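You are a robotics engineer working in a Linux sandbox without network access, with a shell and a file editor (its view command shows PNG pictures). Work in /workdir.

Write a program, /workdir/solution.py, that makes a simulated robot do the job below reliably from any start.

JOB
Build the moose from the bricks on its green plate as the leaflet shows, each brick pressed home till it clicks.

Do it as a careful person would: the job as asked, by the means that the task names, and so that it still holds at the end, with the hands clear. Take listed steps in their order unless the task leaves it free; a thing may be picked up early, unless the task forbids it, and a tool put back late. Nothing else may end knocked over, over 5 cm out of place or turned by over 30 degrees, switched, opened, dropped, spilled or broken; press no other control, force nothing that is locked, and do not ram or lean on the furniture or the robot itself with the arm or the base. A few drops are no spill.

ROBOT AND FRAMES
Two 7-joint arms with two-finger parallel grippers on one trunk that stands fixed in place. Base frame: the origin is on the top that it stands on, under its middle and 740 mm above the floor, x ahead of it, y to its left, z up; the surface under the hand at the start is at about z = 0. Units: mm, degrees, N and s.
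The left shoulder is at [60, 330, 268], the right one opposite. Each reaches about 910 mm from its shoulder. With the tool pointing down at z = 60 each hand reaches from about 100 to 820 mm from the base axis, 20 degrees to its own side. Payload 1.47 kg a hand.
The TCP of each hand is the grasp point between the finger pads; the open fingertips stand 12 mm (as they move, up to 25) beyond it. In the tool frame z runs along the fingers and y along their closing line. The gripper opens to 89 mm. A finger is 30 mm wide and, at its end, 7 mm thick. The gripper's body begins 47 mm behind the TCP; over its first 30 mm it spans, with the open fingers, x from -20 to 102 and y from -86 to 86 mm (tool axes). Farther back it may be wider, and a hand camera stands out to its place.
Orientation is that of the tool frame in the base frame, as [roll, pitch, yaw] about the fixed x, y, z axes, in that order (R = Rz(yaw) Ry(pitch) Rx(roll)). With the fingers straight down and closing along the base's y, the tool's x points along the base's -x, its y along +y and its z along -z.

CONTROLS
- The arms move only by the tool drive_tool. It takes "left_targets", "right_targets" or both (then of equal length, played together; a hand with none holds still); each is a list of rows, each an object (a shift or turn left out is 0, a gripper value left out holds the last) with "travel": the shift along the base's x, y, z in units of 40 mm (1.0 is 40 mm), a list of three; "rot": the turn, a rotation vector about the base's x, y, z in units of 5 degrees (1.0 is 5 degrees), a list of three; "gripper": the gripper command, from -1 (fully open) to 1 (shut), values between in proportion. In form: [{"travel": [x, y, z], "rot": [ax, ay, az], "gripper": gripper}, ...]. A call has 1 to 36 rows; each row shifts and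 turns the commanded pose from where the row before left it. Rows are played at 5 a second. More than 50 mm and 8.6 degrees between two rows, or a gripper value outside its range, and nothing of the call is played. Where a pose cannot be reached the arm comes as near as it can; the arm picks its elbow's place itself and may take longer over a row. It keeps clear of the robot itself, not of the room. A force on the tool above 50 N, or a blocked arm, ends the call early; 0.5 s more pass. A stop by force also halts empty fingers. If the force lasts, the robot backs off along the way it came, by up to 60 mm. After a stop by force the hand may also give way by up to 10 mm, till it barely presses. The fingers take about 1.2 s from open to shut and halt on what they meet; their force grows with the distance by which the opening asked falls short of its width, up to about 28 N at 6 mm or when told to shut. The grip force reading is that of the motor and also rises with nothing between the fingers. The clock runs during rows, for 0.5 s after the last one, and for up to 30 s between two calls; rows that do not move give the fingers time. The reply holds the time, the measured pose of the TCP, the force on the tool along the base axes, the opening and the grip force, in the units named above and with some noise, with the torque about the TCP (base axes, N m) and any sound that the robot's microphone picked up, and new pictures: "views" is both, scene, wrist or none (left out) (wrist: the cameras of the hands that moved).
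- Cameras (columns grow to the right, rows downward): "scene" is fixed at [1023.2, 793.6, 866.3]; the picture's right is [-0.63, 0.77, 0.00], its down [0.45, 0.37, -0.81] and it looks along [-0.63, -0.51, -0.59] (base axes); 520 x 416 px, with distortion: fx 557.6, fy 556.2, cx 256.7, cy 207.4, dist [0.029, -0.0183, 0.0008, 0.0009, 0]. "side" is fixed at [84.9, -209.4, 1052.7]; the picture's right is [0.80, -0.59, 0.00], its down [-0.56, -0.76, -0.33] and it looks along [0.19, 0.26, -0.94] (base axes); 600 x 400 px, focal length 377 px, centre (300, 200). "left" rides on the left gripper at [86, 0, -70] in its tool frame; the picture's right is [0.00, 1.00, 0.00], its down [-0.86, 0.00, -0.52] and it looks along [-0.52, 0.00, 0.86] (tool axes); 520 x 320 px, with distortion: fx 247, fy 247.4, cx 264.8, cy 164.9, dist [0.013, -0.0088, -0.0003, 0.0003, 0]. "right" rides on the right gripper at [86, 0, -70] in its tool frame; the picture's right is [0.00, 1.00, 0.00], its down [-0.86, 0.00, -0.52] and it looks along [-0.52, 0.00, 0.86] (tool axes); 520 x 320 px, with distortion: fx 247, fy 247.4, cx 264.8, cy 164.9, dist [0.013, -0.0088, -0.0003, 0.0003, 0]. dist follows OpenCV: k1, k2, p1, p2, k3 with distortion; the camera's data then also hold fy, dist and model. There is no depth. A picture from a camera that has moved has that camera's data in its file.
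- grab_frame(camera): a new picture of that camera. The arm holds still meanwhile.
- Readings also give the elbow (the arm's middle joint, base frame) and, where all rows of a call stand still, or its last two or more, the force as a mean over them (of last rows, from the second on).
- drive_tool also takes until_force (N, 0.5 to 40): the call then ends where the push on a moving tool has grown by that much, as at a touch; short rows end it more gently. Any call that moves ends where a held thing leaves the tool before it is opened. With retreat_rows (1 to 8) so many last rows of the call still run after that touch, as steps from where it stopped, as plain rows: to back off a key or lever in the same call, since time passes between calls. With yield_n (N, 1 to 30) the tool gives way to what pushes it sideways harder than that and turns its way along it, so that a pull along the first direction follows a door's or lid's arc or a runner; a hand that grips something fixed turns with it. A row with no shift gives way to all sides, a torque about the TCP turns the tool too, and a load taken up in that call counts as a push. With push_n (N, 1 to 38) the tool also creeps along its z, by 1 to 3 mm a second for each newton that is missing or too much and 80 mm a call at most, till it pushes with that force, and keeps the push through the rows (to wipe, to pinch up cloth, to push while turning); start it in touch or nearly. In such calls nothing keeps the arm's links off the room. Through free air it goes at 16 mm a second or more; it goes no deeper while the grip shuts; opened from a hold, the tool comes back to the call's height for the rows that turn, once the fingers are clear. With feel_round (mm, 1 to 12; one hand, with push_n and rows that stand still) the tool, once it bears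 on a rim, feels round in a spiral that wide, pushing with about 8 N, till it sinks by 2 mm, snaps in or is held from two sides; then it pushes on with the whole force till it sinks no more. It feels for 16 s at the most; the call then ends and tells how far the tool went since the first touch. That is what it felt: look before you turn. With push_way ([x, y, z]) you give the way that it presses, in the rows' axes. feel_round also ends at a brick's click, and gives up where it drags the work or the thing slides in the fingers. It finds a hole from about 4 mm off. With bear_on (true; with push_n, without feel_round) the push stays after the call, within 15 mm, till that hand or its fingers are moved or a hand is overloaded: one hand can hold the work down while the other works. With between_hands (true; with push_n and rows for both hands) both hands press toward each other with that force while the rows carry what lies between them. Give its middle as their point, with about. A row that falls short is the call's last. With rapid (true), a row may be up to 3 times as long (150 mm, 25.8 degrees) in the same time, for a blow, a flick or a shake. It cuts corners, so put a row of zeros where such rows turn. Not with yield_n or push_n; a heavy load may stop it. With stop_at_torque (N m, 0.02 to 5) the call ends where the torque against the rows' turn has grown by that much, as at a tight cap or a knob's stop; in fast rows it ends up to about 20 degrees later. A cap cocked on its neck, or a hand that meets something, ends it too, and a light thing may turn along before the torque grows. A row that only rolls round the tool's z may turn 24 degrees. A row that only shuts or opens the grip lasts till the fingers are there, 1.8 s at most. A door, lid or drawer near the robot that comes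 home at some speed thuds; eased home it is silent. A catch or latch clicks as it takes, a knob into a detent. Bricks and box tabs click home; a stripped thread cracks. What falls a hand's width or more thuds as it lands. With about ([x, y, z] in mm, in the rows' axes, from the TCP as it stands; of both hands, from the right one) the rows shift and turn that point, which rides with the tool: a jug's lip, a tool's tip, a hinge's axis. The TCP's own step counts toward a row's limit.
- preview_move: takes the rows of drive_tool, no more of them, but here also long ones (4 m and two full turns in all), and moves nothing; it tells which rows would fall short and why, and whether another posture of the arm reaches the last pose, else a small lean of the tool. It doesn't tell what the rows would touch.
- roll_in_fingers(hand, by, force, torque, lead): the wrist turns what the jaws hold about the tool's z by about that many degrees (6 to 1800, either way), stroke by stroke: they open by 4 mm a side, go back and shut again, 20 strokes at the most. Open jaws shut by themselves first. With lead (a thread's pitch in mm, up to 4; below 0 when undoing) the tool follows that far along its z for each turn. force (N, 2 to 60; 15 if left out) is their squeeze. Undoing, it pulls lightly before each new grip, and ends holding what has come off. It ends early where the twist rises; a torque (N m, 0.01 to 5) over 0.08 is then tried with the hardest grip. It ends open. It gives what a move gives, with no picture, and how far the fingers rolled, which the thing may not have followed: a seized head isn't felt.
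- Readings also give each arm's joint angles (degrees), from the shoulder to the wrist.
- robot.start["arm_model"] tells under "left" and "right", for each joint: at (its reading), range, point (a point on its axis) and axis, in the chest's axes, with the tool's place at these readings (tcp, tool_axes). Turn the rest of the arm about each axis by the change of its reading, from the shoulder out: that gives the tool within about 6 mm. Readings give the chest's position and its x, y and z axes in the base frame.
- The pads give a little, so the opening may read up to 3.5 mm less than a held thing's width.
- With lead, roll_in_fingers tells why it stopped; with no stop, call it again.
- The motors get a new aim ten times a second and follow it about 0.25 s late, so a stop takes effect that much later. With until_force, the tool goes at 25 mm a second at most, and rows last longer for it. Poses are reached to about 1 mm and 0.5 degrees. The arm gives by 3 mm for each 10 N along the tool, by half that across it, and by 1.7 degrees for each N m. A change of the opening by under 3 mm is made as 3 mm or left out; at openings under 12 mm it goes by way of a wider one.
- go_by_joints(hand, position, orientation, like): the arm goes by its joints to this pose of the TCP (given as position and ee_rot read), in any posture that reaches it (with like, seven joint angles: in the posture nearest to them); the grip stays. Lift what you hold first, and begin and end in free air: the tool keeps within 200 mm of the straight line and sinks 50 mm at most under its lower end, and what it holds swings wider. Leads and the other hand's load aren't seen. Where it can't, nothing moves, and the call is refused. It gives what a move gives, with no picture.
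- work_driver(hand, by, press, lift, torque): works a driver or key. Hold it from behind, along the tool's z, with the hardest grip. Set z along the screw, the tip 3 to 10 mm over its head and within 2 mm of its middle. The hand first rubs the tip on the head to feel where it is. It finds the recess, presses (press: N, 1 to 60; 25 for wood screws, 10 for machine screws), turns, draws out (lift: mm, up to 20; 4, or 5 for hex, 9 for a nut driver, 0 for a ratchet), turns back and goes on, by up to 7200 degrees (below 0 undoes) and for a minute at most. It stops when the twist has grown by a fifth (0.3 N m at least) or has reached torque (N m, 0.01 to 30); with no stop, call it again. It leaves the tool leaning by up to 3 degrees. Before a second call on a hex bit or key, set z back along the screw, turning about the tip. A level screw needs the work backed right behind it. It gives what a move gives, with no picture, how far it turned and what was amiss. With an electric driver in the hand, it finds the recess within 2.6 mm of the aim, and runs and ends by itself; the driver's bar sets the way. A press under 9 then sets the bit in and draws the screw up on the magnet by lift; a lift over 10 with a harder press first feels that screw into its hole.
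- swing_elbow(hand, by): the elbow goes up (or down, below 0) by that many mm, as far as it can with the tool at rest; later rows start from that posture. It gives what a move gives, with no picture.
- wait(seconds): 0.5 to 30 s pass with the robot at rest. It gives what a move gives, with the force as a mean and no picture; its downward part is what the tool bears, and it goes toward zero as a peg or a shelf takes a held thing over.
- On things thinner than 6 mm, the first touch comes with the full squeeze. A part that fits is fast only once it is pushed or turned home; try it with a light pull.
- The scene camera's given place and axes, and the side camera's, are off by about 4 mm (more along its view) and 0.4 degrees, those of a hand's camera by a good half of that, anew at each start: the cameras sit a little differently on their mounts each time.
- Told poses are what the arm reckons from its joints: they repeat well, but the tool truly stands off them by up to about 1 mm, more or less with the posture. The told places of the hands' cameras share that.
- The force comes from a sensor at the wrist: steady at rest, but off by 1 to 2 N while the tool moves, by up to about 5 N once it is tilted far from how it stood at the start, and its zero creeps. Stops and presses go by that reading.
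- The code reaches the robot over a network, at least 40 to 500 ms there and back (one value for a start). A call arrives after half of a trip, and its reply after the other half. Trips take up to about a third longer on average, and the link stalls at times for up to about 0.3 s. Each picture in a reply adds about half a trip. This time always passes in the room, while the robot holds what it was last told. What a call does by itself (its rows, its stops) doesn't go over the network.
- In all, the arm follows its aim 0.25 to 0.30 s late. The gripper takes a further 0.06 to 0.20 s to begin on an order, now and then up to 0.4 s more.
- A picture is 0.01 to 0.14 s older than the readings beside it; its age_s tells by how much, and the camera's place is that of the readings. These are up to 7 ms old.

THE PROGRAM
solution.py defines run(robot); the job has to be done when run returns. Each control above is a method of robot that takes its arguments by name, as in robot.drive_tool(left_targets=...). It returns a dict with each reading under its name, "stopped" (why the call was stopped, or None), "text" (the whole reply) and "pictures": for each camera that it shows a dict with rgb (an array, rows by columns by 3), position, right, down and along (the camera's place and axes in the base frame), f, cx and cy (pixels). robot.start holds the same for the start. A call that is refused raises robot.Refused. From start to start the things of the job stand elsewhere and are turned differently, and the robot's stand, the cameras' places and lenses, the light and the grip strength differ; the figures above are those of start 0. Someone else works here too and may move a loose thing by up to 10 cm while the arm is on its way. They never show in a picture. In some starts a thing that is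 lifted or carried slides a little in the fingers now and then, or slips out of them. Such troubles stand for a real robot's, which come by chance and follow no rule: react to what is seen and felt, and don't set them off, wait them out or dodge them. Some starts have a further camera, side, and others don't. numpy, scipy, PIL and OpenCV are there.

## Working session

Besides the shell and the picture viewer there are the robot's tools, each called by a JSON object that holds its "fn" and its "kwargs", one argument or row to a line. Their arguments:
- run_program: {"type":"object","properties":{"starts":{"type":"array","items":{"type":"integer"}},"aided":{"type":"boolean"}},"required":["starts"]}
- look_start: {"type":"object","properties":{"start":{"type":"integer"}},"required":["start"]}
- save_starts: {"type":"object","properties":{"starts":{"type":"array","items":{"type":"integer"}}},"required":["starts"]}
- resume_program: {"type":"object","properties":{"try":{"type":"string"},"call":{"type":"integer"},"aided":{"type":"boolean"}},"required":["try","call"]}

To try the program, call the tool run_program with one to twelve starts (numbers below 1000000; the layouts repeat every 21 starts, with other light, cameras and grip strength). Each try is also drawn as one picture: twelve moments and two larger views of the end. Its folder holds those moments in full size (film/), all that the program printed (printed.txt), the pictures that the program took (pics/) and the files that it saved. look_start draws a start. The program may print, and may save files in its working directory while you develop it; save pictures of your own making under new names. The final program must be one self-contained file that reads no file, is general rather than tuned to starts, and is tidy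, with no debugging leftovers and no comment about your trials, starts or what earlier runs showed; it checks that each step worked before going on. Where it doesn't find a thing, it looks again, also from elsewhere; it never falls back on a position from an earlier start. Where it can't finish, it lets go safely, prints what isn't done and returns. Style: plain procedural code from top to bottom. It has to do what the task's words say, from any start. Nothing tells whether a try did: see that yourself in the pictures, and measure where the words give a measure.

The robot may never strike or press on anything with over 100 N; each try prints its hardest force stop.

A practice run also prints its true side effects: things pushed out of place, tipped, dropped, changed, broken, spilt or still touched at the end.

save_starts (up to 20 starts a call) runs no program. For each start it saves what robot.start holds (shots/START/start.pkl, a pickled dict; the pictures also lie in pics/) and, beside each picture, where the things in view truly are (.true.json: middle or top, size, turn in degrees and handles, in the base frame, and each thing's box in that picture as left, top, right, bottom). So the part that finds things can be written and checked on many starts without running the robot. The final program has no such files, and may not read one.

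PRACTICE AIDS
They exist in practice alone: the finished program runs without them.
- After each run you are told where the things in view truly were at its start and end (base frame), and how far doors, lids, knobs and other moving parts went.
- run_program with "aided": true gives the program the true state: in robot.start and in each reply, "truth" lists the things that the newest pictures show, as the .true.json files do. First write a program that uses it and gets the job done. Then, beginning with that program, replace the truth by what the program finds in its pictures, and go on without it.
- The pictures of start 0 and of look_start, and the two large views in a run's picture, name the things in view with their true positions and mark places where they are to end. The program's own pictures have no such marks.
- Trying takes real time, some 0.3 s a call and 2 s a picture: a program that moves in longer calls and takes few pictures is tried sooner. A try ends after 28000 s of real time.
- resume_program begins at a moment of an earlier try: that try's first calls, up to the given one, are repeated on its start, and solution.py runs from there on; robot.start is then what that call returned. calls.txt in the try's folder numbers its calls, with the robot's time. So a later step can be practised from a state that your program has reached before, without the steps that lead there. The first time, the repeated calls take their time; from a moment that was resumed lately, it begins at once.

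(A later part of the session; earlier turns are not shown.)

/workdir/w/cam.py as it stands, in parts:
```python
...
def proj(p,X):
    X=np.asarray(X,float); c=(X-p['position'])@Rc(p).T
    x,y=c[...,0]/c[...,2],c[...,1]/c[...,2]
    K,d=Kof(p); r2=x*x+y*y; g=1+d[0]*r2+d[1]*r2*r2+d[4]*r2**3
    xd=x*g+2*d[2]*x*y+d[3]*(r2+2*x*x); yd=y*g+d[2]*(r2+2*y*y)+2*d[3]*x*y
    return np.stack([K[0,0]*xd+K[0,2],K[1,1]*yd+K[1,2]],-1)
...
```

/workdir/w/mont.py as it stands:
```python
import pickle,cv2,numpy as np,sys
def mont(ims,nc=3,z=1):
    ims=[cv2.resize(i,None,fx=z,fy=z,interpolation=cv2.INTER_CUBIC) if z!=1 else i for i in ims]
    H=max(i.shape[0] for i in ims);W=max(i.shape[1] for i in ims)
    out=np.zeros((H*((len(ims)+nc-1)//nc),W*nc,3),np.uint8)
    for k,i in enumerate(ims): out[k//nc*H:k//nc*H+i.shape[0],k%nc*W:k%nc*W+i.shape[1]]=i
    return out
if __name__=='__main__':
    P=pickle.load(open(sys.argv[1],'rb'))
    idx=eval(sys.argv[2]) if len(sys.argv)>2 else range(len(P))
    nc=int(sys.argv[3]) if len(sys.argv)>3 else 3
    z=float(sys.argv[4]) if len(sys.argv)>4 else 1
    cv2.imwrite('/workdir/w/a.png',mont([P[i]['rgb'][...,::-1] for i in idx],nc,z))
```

View /workdir/w/a.png

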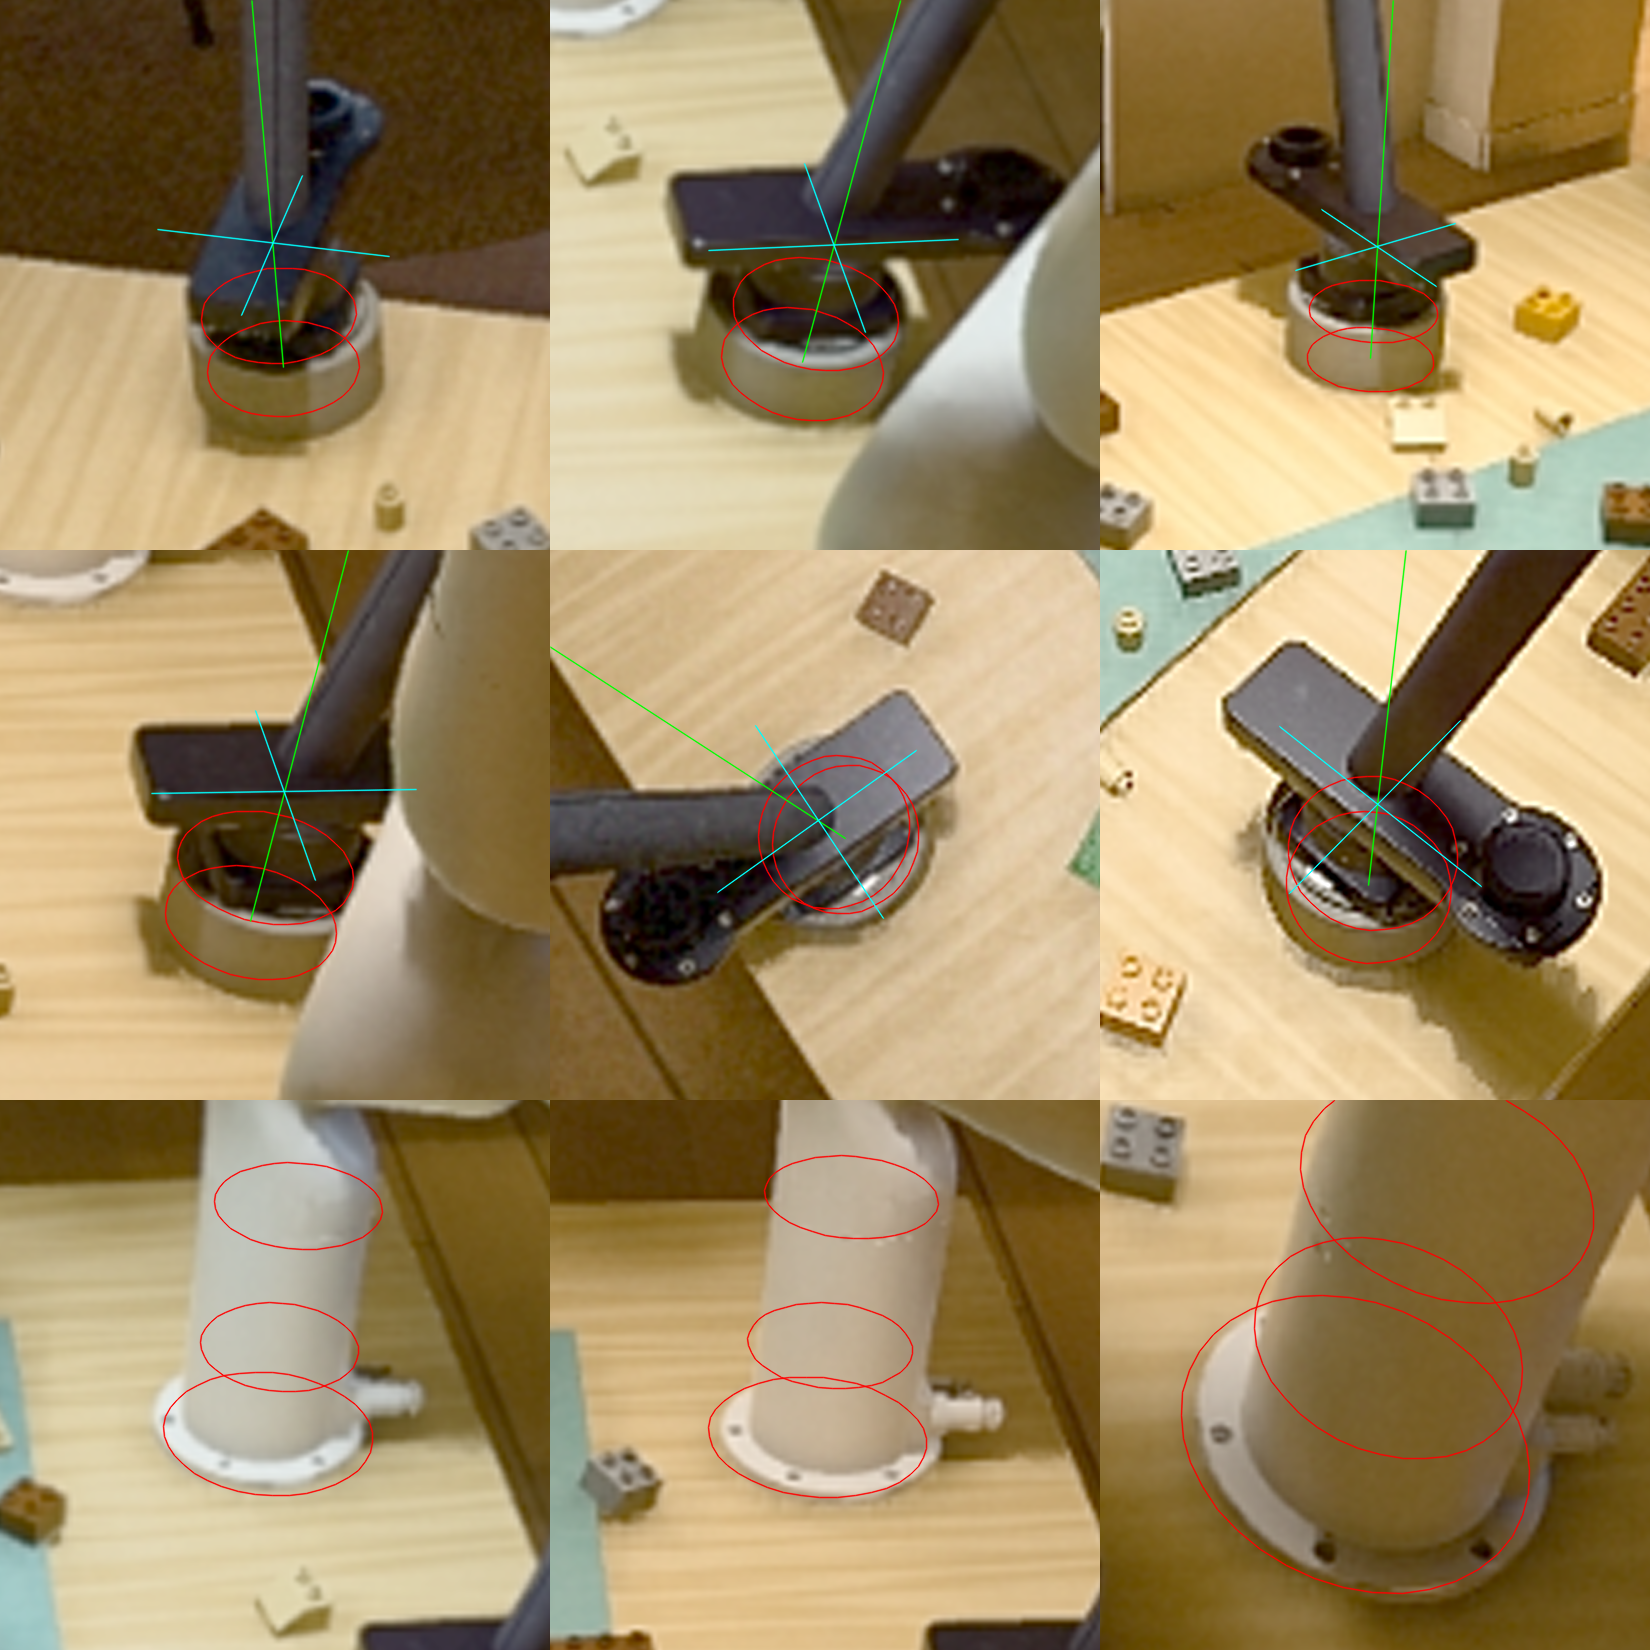

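```bash
cd /workdir; cat > w/geo.py <<'E'
import pickle,sys,numpy as np,cv2
sys.path.insert(0,'w'); from cam import *; from mont import mont
from scipy.spatial.transform import Rotation as Rot
ims=[]
for s,c,h in [(18,'scene','left'),(12,'scene','left'),(2,'scene','left'),(3,'scene','right'),(0,'scene','right'),(15,'scene','left')]:
    d=pickle.load(open(f'shots/{s}/start.pkl','rb')); p=d['pictures'][c]
    R=Rot.from_euler('xyz',d[h+'_ee_rot'],degrees=True).as_matrix(); t=np.array(d[h+'_position'])
    u=proj(p,t+R@[10,0,-80]); z=3.0; hw=95
    M=np.array([[z,0,-z*(u[0]-hw)],[0,z,-z*(u[1]-hw)]])
    im=cv2.warpAffine(((p['rgb'][...,::-1]/255.)**.5*255).astype(np.uint8),M,(int(2*hw*z),int(2*hw*z)),flags=cv2.INTER_CUBIC)
    def poly(X,col):
        q=proj(p,np.array(X)@R.T+t)@M[:,:2].T+M[:,2]; cv2.polylines(im,[np.round(q).astype(np.int32)],False,col,1,cv2.LINE_AA)
    for zz in (0,-50,-100,-150):
        poly([[-100,0,zz],[100,0,zz]],(0,0,255)); poly([[0,-100,zz],[0,100,zz]],(0,255,0))
        for k in (-100,-50,50,100):
            poly([[k,0,zz-4],[k,0,zz+4]],(0,0,255));poly([[0,k,zz-4],[0,k,zz+4]],(0,255,0))
    poly([[86,0,-70],[0,0,12]],(255,255,0))
    ims.append(im)
cv2.imwrite('w/a.png',mont(ims,3))
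E
python3 w/geo.py
```

```text
(no output)
```

View /workdir/w/a.png

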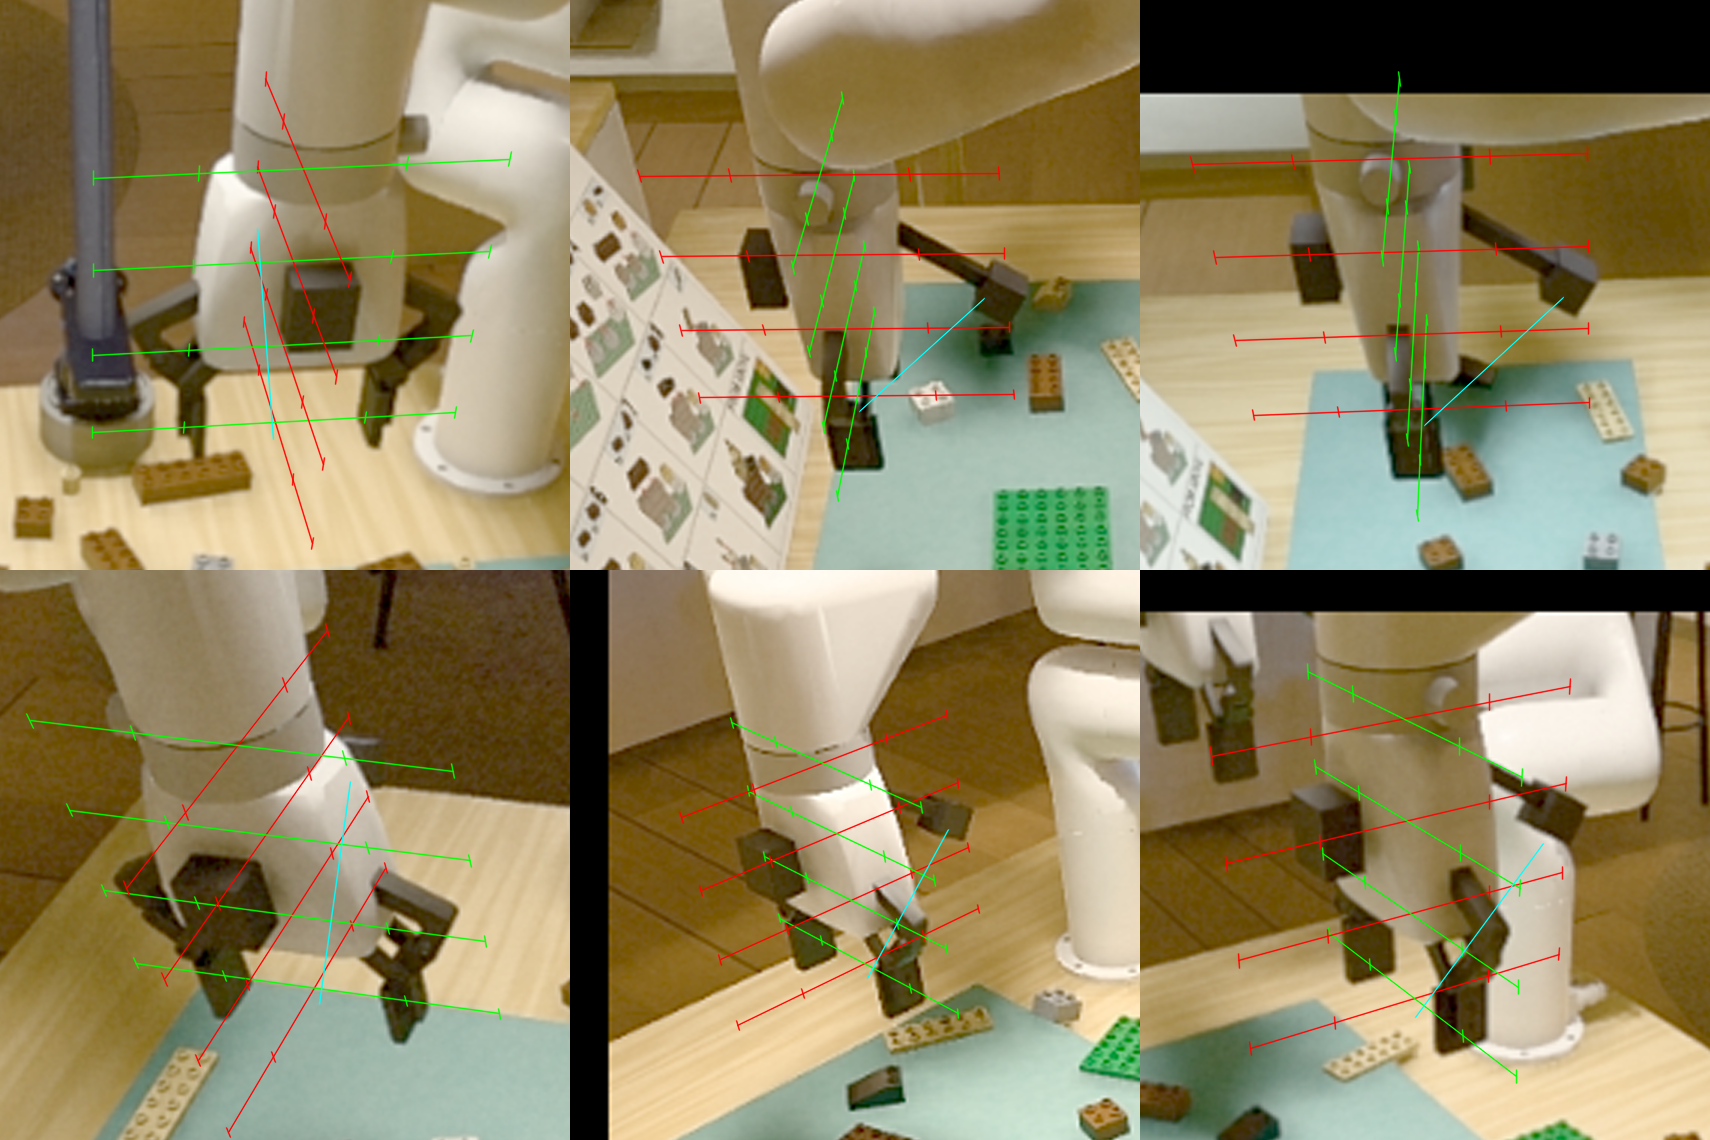

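```bash
cd /workdir; cat > w/base.py <<'E'
import numpy as np, pickle, time
from scipy.spatial.transform import Rotation as Rot
HANDS=('left','right'); SIDE={'left':1,'right':-1}
DOWN=np.diag([-1.,1,-1])
def turn(v): return Rot.from_rotvec(v,degrees=True).as_matrix()
def rotvec(R): return Rot.from_matrix(R).as_rotvec(degrees=True)
def rz(a): return turn([0,0,a])
def wrap(a): return (a+180)%360-180
def down(yaw=0,pitch=0): return rz(yaw)@turn([0,-pitch,0])@DOWN
class S: last=None; aim={}; robot=None
def Rof(r,h): return Rot.from_euler('xyz',r[h+'_ee_rot'],degrees=True).as_matrix()
def meas(h): return np.array(S.last[h+'_position']),Rof(S.last,h)
def init(robot):
    S.robot=robot; S.last=robot.start
    for h in HANDS: S.aim[h]=meas(h)
def azim(h,p): return np.degrees(np.arctan2(p[1]-330*SIDE[h],p[0]-60))
def split(R):
    z=R[:,2]; ax=np.cross([0,0,-1],z); n=np.linalg.norm(ax)
    lean=ax/n*np.degrees(np.arctan2(n,-z[2])) if n>1e-9 else np.zeros(3)
    x=turn(-lean)@R[:,0]
    return lean,np.degrees(np.arctan2(-x[1],-x[0]))
def leg(h,a,b,step=48):
    (p0,R0),(p1,R1)=a,b; p1=np.array(p1,float)
    (l0,y0),(l1,y1)=split(R0),split(R1)
    a0,a1=azim(h,p0),azim(h,p1)
    dy=wrap(y1+180-a1)-wrap(y0+180-a0)+wrap(a1-a0)
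    if abs(wrap(dy))<25 : dy=wrap(dy)
    n=max(1,int(np.ceil(np.linalg.norm(p1-p0)/step)),int(np.ceil((abs(dy)+np.linalg.norm(l1-l0))/8.4)))
    Rs=[turn(l0+(l1-l0)*k/n)@down(y0+dy*k/n) for k in range(n+1)]
    return [{'travel':list((p1-p0)/n/40),'rot':list(rotvec(Rs[k+1]@Rs[k].T)/5)} for k in range(n)]
def g_of(w): return 1-2*w/88.7
def extra(r): return [l[:200] for l in r['text'].split('\n') if not any(l.startswith(k) for k in ('left_','right_','chest','clock','truth','left joints','right joints'))]
def show(r,h,tag=''):
    print(tag,r['clock'],r[h+'_position'],r[h+'_ee_rot'],'F',r[h+'_contact_force'],'T',r[h+'_torque'],'w',r[h+'_grip_width'],r[h+'_gripper_force'],'|',[e[:120] for e in extra(r)])
def go(tg,views=None,grip=None,step=48,check=False,**kw):
    rs={h:leg(h,S.aim[h],t,step) for h,t in tg.items()}
    n=max(map(len,rs.values()))
    for h in rs:
        rs[h]+=[{} for _ in range(n-len(rs[h]))]
        if grip is not None: rs[h][0]['gripper']=g_of(grip)
    if check:
        o=S.robot.preview_move(**{h+'_targets':v[:36] for h,v in rs.items()})
        if 'short' in o['text']: print('PREVIEW',{h:np.round(t[0]) for h,t in tg.items()},o['text'][-200:]); return None
    for i in range(0,n,36):
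        k=dict(kw)
        if views and i+36>=n: k['views']=views
        S.last=S.robot.drive_tool(**{h+'_targets':v[i:i+36] for h,v in rs.items()},**k)
    for h,(p,R) in tg.items():
        S.aim[h]=(np.array(p,float),R)
        m=meas(h)
        if S.last['stopped'] or np.linalg.norm(m[0]-p)>2:
            print('  off',h,np.round(m[0]-p,1),S.last['stopped']); S.aim[h]=m
    return S.last
def joints(h,p,R):
    a=azim(h,p); psi=wrap(split(R)[1]+180-a)
    like=[-SIDE[h]*a,-15,0,125,0,70,SIDE[h]*psi]
    S.last=S.robot.go_by_joints(hand=h,position=list(map(float,p)),orientation=list(Rot.from_matrix(R).as_euler('xyz',degrees=True)),like=like)
    S.aim[h]=(np.array(p,float),R)
    print('joints',h,np.round(like),S.last[h+'_joint angles'],np.round(meas(h)[0]-p,1),S.last['clock'],extra(S.last))
def pic(h):
    r=S.last; p=r['pictures'][h]; p['hand']=h; p['tcp']=meas(h); p['q']={k:r[k+'_joint angles'] for k in HANDS}; p['width']=r[h+'_grip_width']; return p
def drive(h,rs,tag='',**kw):
    S.last=S.robot.drive_tool(**{h+'_targets':rs},**kw); show(S.last,h,tag); return S.last
def dz(d,n=1): return [{'travel':[0,0,d/40/n]} for _ in range(n)]
def home():
    go({h:([*S.aim[h][0][:2],330],S.aim[h][1]) for h in HANDS})
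    for h in HANDS: joints(h,[350,SIDE[h]*480,300],down(SIDE[h]*90))
E
cat w/base.py > solution.py; cat >> solution.py <<'E'
def run(robot):
    init(robot); home()
    pics=[]
    for x,y,yaw,pitch in [(330,520,90,0),(330,330,90,0),(310,160,90,0),(410,150,180,0),(410,470,180,0),(270,530,180,0),(100,570,180,0),(330,520,-90,0),(330,320,-90,0),(300,120,-120,0),(270,140,180,0),(120,130,180,0),(120,150,135,0)]:
        if go({h:([x,SIDE[h]*y,200],down(SIDE[h]*yaw,pitch)) for h in HANDS},views='wrist',check=True):
            pics+=[pic(h) for h in HANDS]
            print(x,y,yaw,[np.round(S.last[h+'_joint angles']).astype(int).tolist() for h in HANDS])
    pickle.dump(pics,open('p.pkl','wb'))
E
```

```text
(no output)
```

{"fn": "run_program", "kwargs": {
  "starts": [1]
}}

```text
start 1: the program ran to its end; ended at 39 s after 29 calls; force stops 0; side effects: none; picture: runs/008_start1/film.png
truly, at the start (base frame, mm): green base plate middle [298.0, -123.0, 14.0], turned 91.0 degrees; grey two-by-two brick middle [177.0, -73.0, 21.0], turned 151.0 degrees; grey two-by-two brick middle [90.0, -233.0, 12.0], turned 123.0 degrees; white two-by-two brick middle [374.0, -299.0, 21.0], turned -4.0 degrees; brown two-by-two brick middle [361.0, 37.0, 21.0], turned -26.0 degrees; brown two-by-two brick middle [164.0, -400.0, 21.0], turned -169.0 degrees; white two-by-two brick middle [352.0, 124.0, 21.0], turned -2.0 degrees; brown two-by-six brick middle [221.0, 155.0, 21.0], turned -159.0 degrees; yellow two-by-two brick middle [32.0, 121.0, 12.0], turned -68.0 degrees; brown two-by-three brick middle [136.0, 197.0, 17.0], turned 93.0 degrees; brown two-by-four brick middle [-14.0, -211.0, 12.0], turned -87.0 degrees; brown two-by-two sloped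 brick middle [361.0, 185.0, 21.0], turned 54.0 degrees; brown two-by-four brick middle [340.0, -372.0, 21.0], turned 150.0 degrees; brown two-by-two brick middle [242.0, 7.0, 21.0], turned -38.0 degrees; black two-by-three sloped brick middle [313.0, -524.0, 21.0], turned -124.0 degrees; beige two-by-six building plate middle [212.0, -508.0, 14.0], turned -58.0 degrees
truly, at the end (base frame, mm): green base plate middle [298.0, -123.0, 14.0], turned 91.0 degrees; grey two-by-two brick middle [177.0, -73.0, 21.0], turned 151.0 degrees; grey two-by-two brick middle [90.0, -233.0, 12.0], turned 123.0 degrees; white two-by-two brick middle [374.0, -299.0, 21.0], turned -4.0 degrees; brown two-by-two brick middle [361.0, 37.0, 21.0], turned -26.0 degrees; brown two-by-two brick middle [164.0, -400.0, 21.0], turned -169.0 degrees; white two-by-two brick middle [352.0, 124.0, 21.0], turned -2.0 degrees; brown two-by-six brick middle [221.0, 155.0, 21.0], turned -159.0 degrees; yellow two-by-two brick middle [32.0, 121.0, 12.0], turned -68.0 degrees; brown two-by-three brick middle [136.0, 197.0, 17.0], turned 93.0 degrees; brown two-by-four brick middle [-14.0, -211.0, 12.0], turned -87.0 degrees; brown two-by-two sloped brick middle [361.0, 185.0, 21.0], turned 54.0 degrees; brown two-by-four brick middle [340.0, -372.0, 21.0], turned 150.0 degrees; brown two-by-two brick middle [242.0, 7.0, 21.0], turned -38.0 degrees; black two-by-three sloped brick middle [313.0, -524.0, 21.0], turned -124.0 degrees; beige two-by-six building plate middle [212.0, -508.0, 14.0], turned -58.0 degrees
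joints left [ -27.  -15.    0.  125.    0.   70. -117.] [-25.8, -30.0, -1.4, 133.0, -0.6, 77.0, -116.7] [-0.9  0.7 -0.3] 3.0 []
joints right [ -27.  -15.    0.  125.    0.   70. -117.] [-27.2, -30.1, -0.1, 133.0, -0.1, 77.0, -117.1] [-0.5  0.1  0.3] 8.2 []
330 520 90 [[-27, -26, -7, 146, -4, 60, -122], [-29, -26, -6, 146, -3, 59, -122]]
330 330 90 [[-14, -41, 12, 156, 9, 65, -98], [-15, -41, 14, 156, 10, 65, -98]]
310 160 90 [[-4, -38, 34, 150, 22, 66, -76], [-4, -39, 34, 150, 22, 66, -75]]
410 150 180 [[-37, -25, 59, 134, 25, 62, 7], [-37, -25, 59, 134, 24, 62, 8]]
410 470 180 [[-51, -18, 27, 138, 10, 58, -30], [-52, -18, 28, 138, 10, 58, -30]]
270 530 180 [[-56, -36, 12, 153, 8, 63, -50], [-57, -36, 12, 153, 8, 63, -50]]
100 570 180 [[-70, -48, -9, 159, -7, 68, -74], [-71, -48, -9, 160, -7, 68, -74]]
330 520 -90 [[-78, -33, 39, 145, 23, 64, 35], [-79, -33, 39, 145, 23, 64, 35]]
330 320 -90 [[-55, -60, 46, 153, 39, 80, 55], [-55, -60, 46, 153, 39, 80, 55]]
300 120 -120 [[-34, -64, 58, 144, 50, 86, 57], [-34, -64, 58, 144, 50, 86, 56]]
270 140 180 [[-17, -58, 48, 151, 40, 79, 5], [-17, -58, 48, 151, 40, 79, 4]]
120 130 180 [[9, -86, 43, 159, 44, 100, 23], [9, -85, 43, 159, 44, 100, 23]]
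120 150 135 [[21, -79, 36, 163, 35, 93, -14], [21, -80, 36, 163, 36, 94, -14]]
```

```bash
cd /workdir; cat runs/008_start1/printed.txt; python3 w/mont.py runs/008_start1/p.pkl "range(len(P))" 4 0.85
```

```text
joints left [ -27.  -15.    0.  125.    0.   70. -117.] [-25.8, -30.0, -1.4, 133.0, -0.6, 77.0, -116.7] [-0.9  0.7 -0.3] 3.0 []
joints right [ -27.  -15.    0.  125.    0.   70. -117.] [-27.2, -30.1, -0.1, 133.0, -0.1, 77.0, -117.1] [-0.5  0.1  0.3] 8.2 []
330 520 90 [[-27, -26, -7, 146, -4, 60, -122], [-29, -26, -6, 146, -3, 59, -122]]
330 330 90 [[-14, -41, 12, 156, 9, 65, -98], [-15, -41, 14, 156, 10, 65, -98]]
310 160 90 [[-4, -38, 34, 150, 22, 66, -76], [-4, -39, 34, 150, 22, 66, -75]]
410 150 180 [[-37, -25, 59, 134, 25, 62, 7], [-37, -25, 59, 134, 24, 62, 8]]
410 470 180 [[-51, -18, 27, 138, 10, 58, -30], [-52, -18, 28, 138, 10, 58, -30]]
270 530 180 [[-56, -36, 12, 153, 8, 63, -50], [-57, -36, 12, 153, 8, 63, -50]]
100 570 180 [[-70, -48, -9, 159, -7, 68, -74], [-71, -48, -9, 160, -7, 68, -74]]
330 520 -90 [[-78, -33, 39, 145, 23, 64, 35], [-79, -33, 39, 145, 23, 64, 35]]
330 320 -90 [[-55, -60, 46, 153, 39, 80, 55], [-55, -60, 46, 153, 39, 80, 55]]
300 120 -120 [[-34, -64, 58, 144, 50, 86, 57], [-34, -64, 58, 144, 50, 86, 56]]
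270 140 180 [[-17, -58, 48, 151, 40, 79, 5], [-17, -58, 48, 151, 40, 79, 4]]
120 130 180 [[9, -86, 43, 159, 44, 100, 23], [9, -85, 43, 159, 44, 100, 23]]
120 150 135 [[21, -79, 36, 163, 35, 93, -14], [21, -80, 36, 163, 36, 94, -14]]
```

View /workdir/w/a.png

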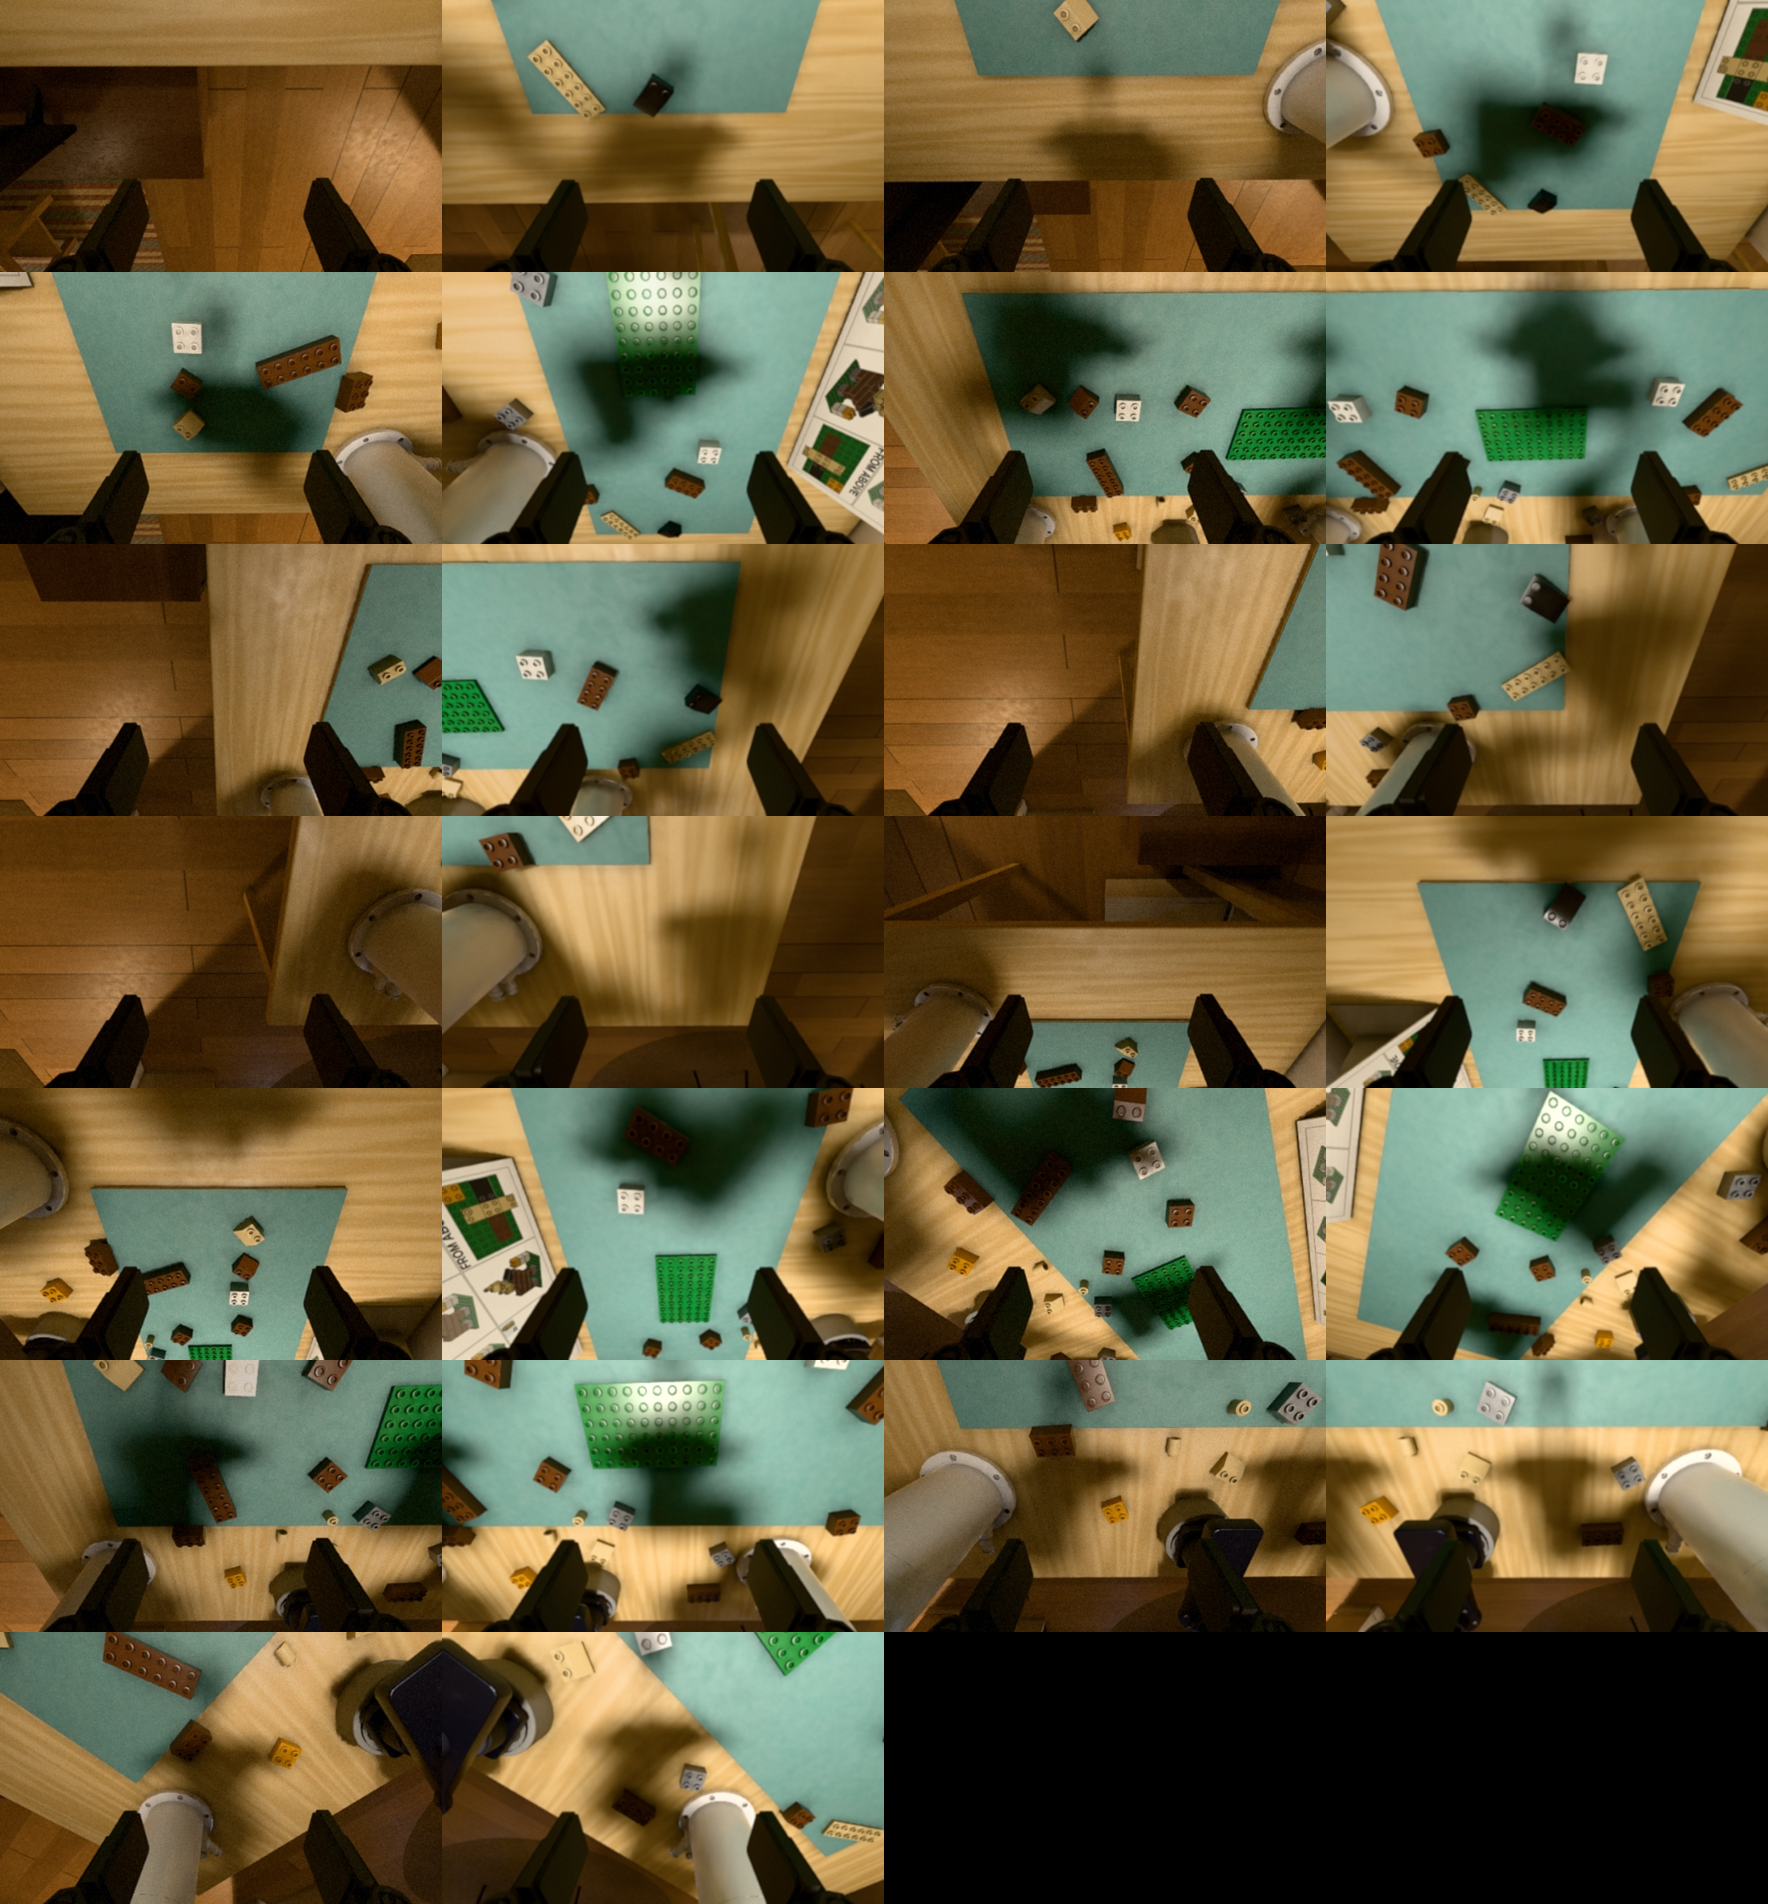

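```bash
cd /workdir; cat w/base.py > solution.py; cat >> solution.py <<'E'
def run(robot):
    init(robot); home()
    pics=[]
    for x,y,yaw,pitch in [(330,520,90,0),(330,330,90,0),(310,160,90,0),(400,140,10,0),(410,150,180,0),(410,470,180,0),(270,530,180,0),(100,570,180,0),(330,520,-90,0),(330,320,-90,0),(300,120,-120,0),(270,140,180,0),(120,130,180,0),(120,150,135,0)]:
        if go({h:([x,SIDE[h]*y,200],down(SIDE[h]*yaw,pitch)) for h in HANDS},views='wrist'):
            pics+=[pic(h) for h in HANDS]
    pickle.dump(pics,open('p.pkl','wb'))
E
```

```text
(no output)
```

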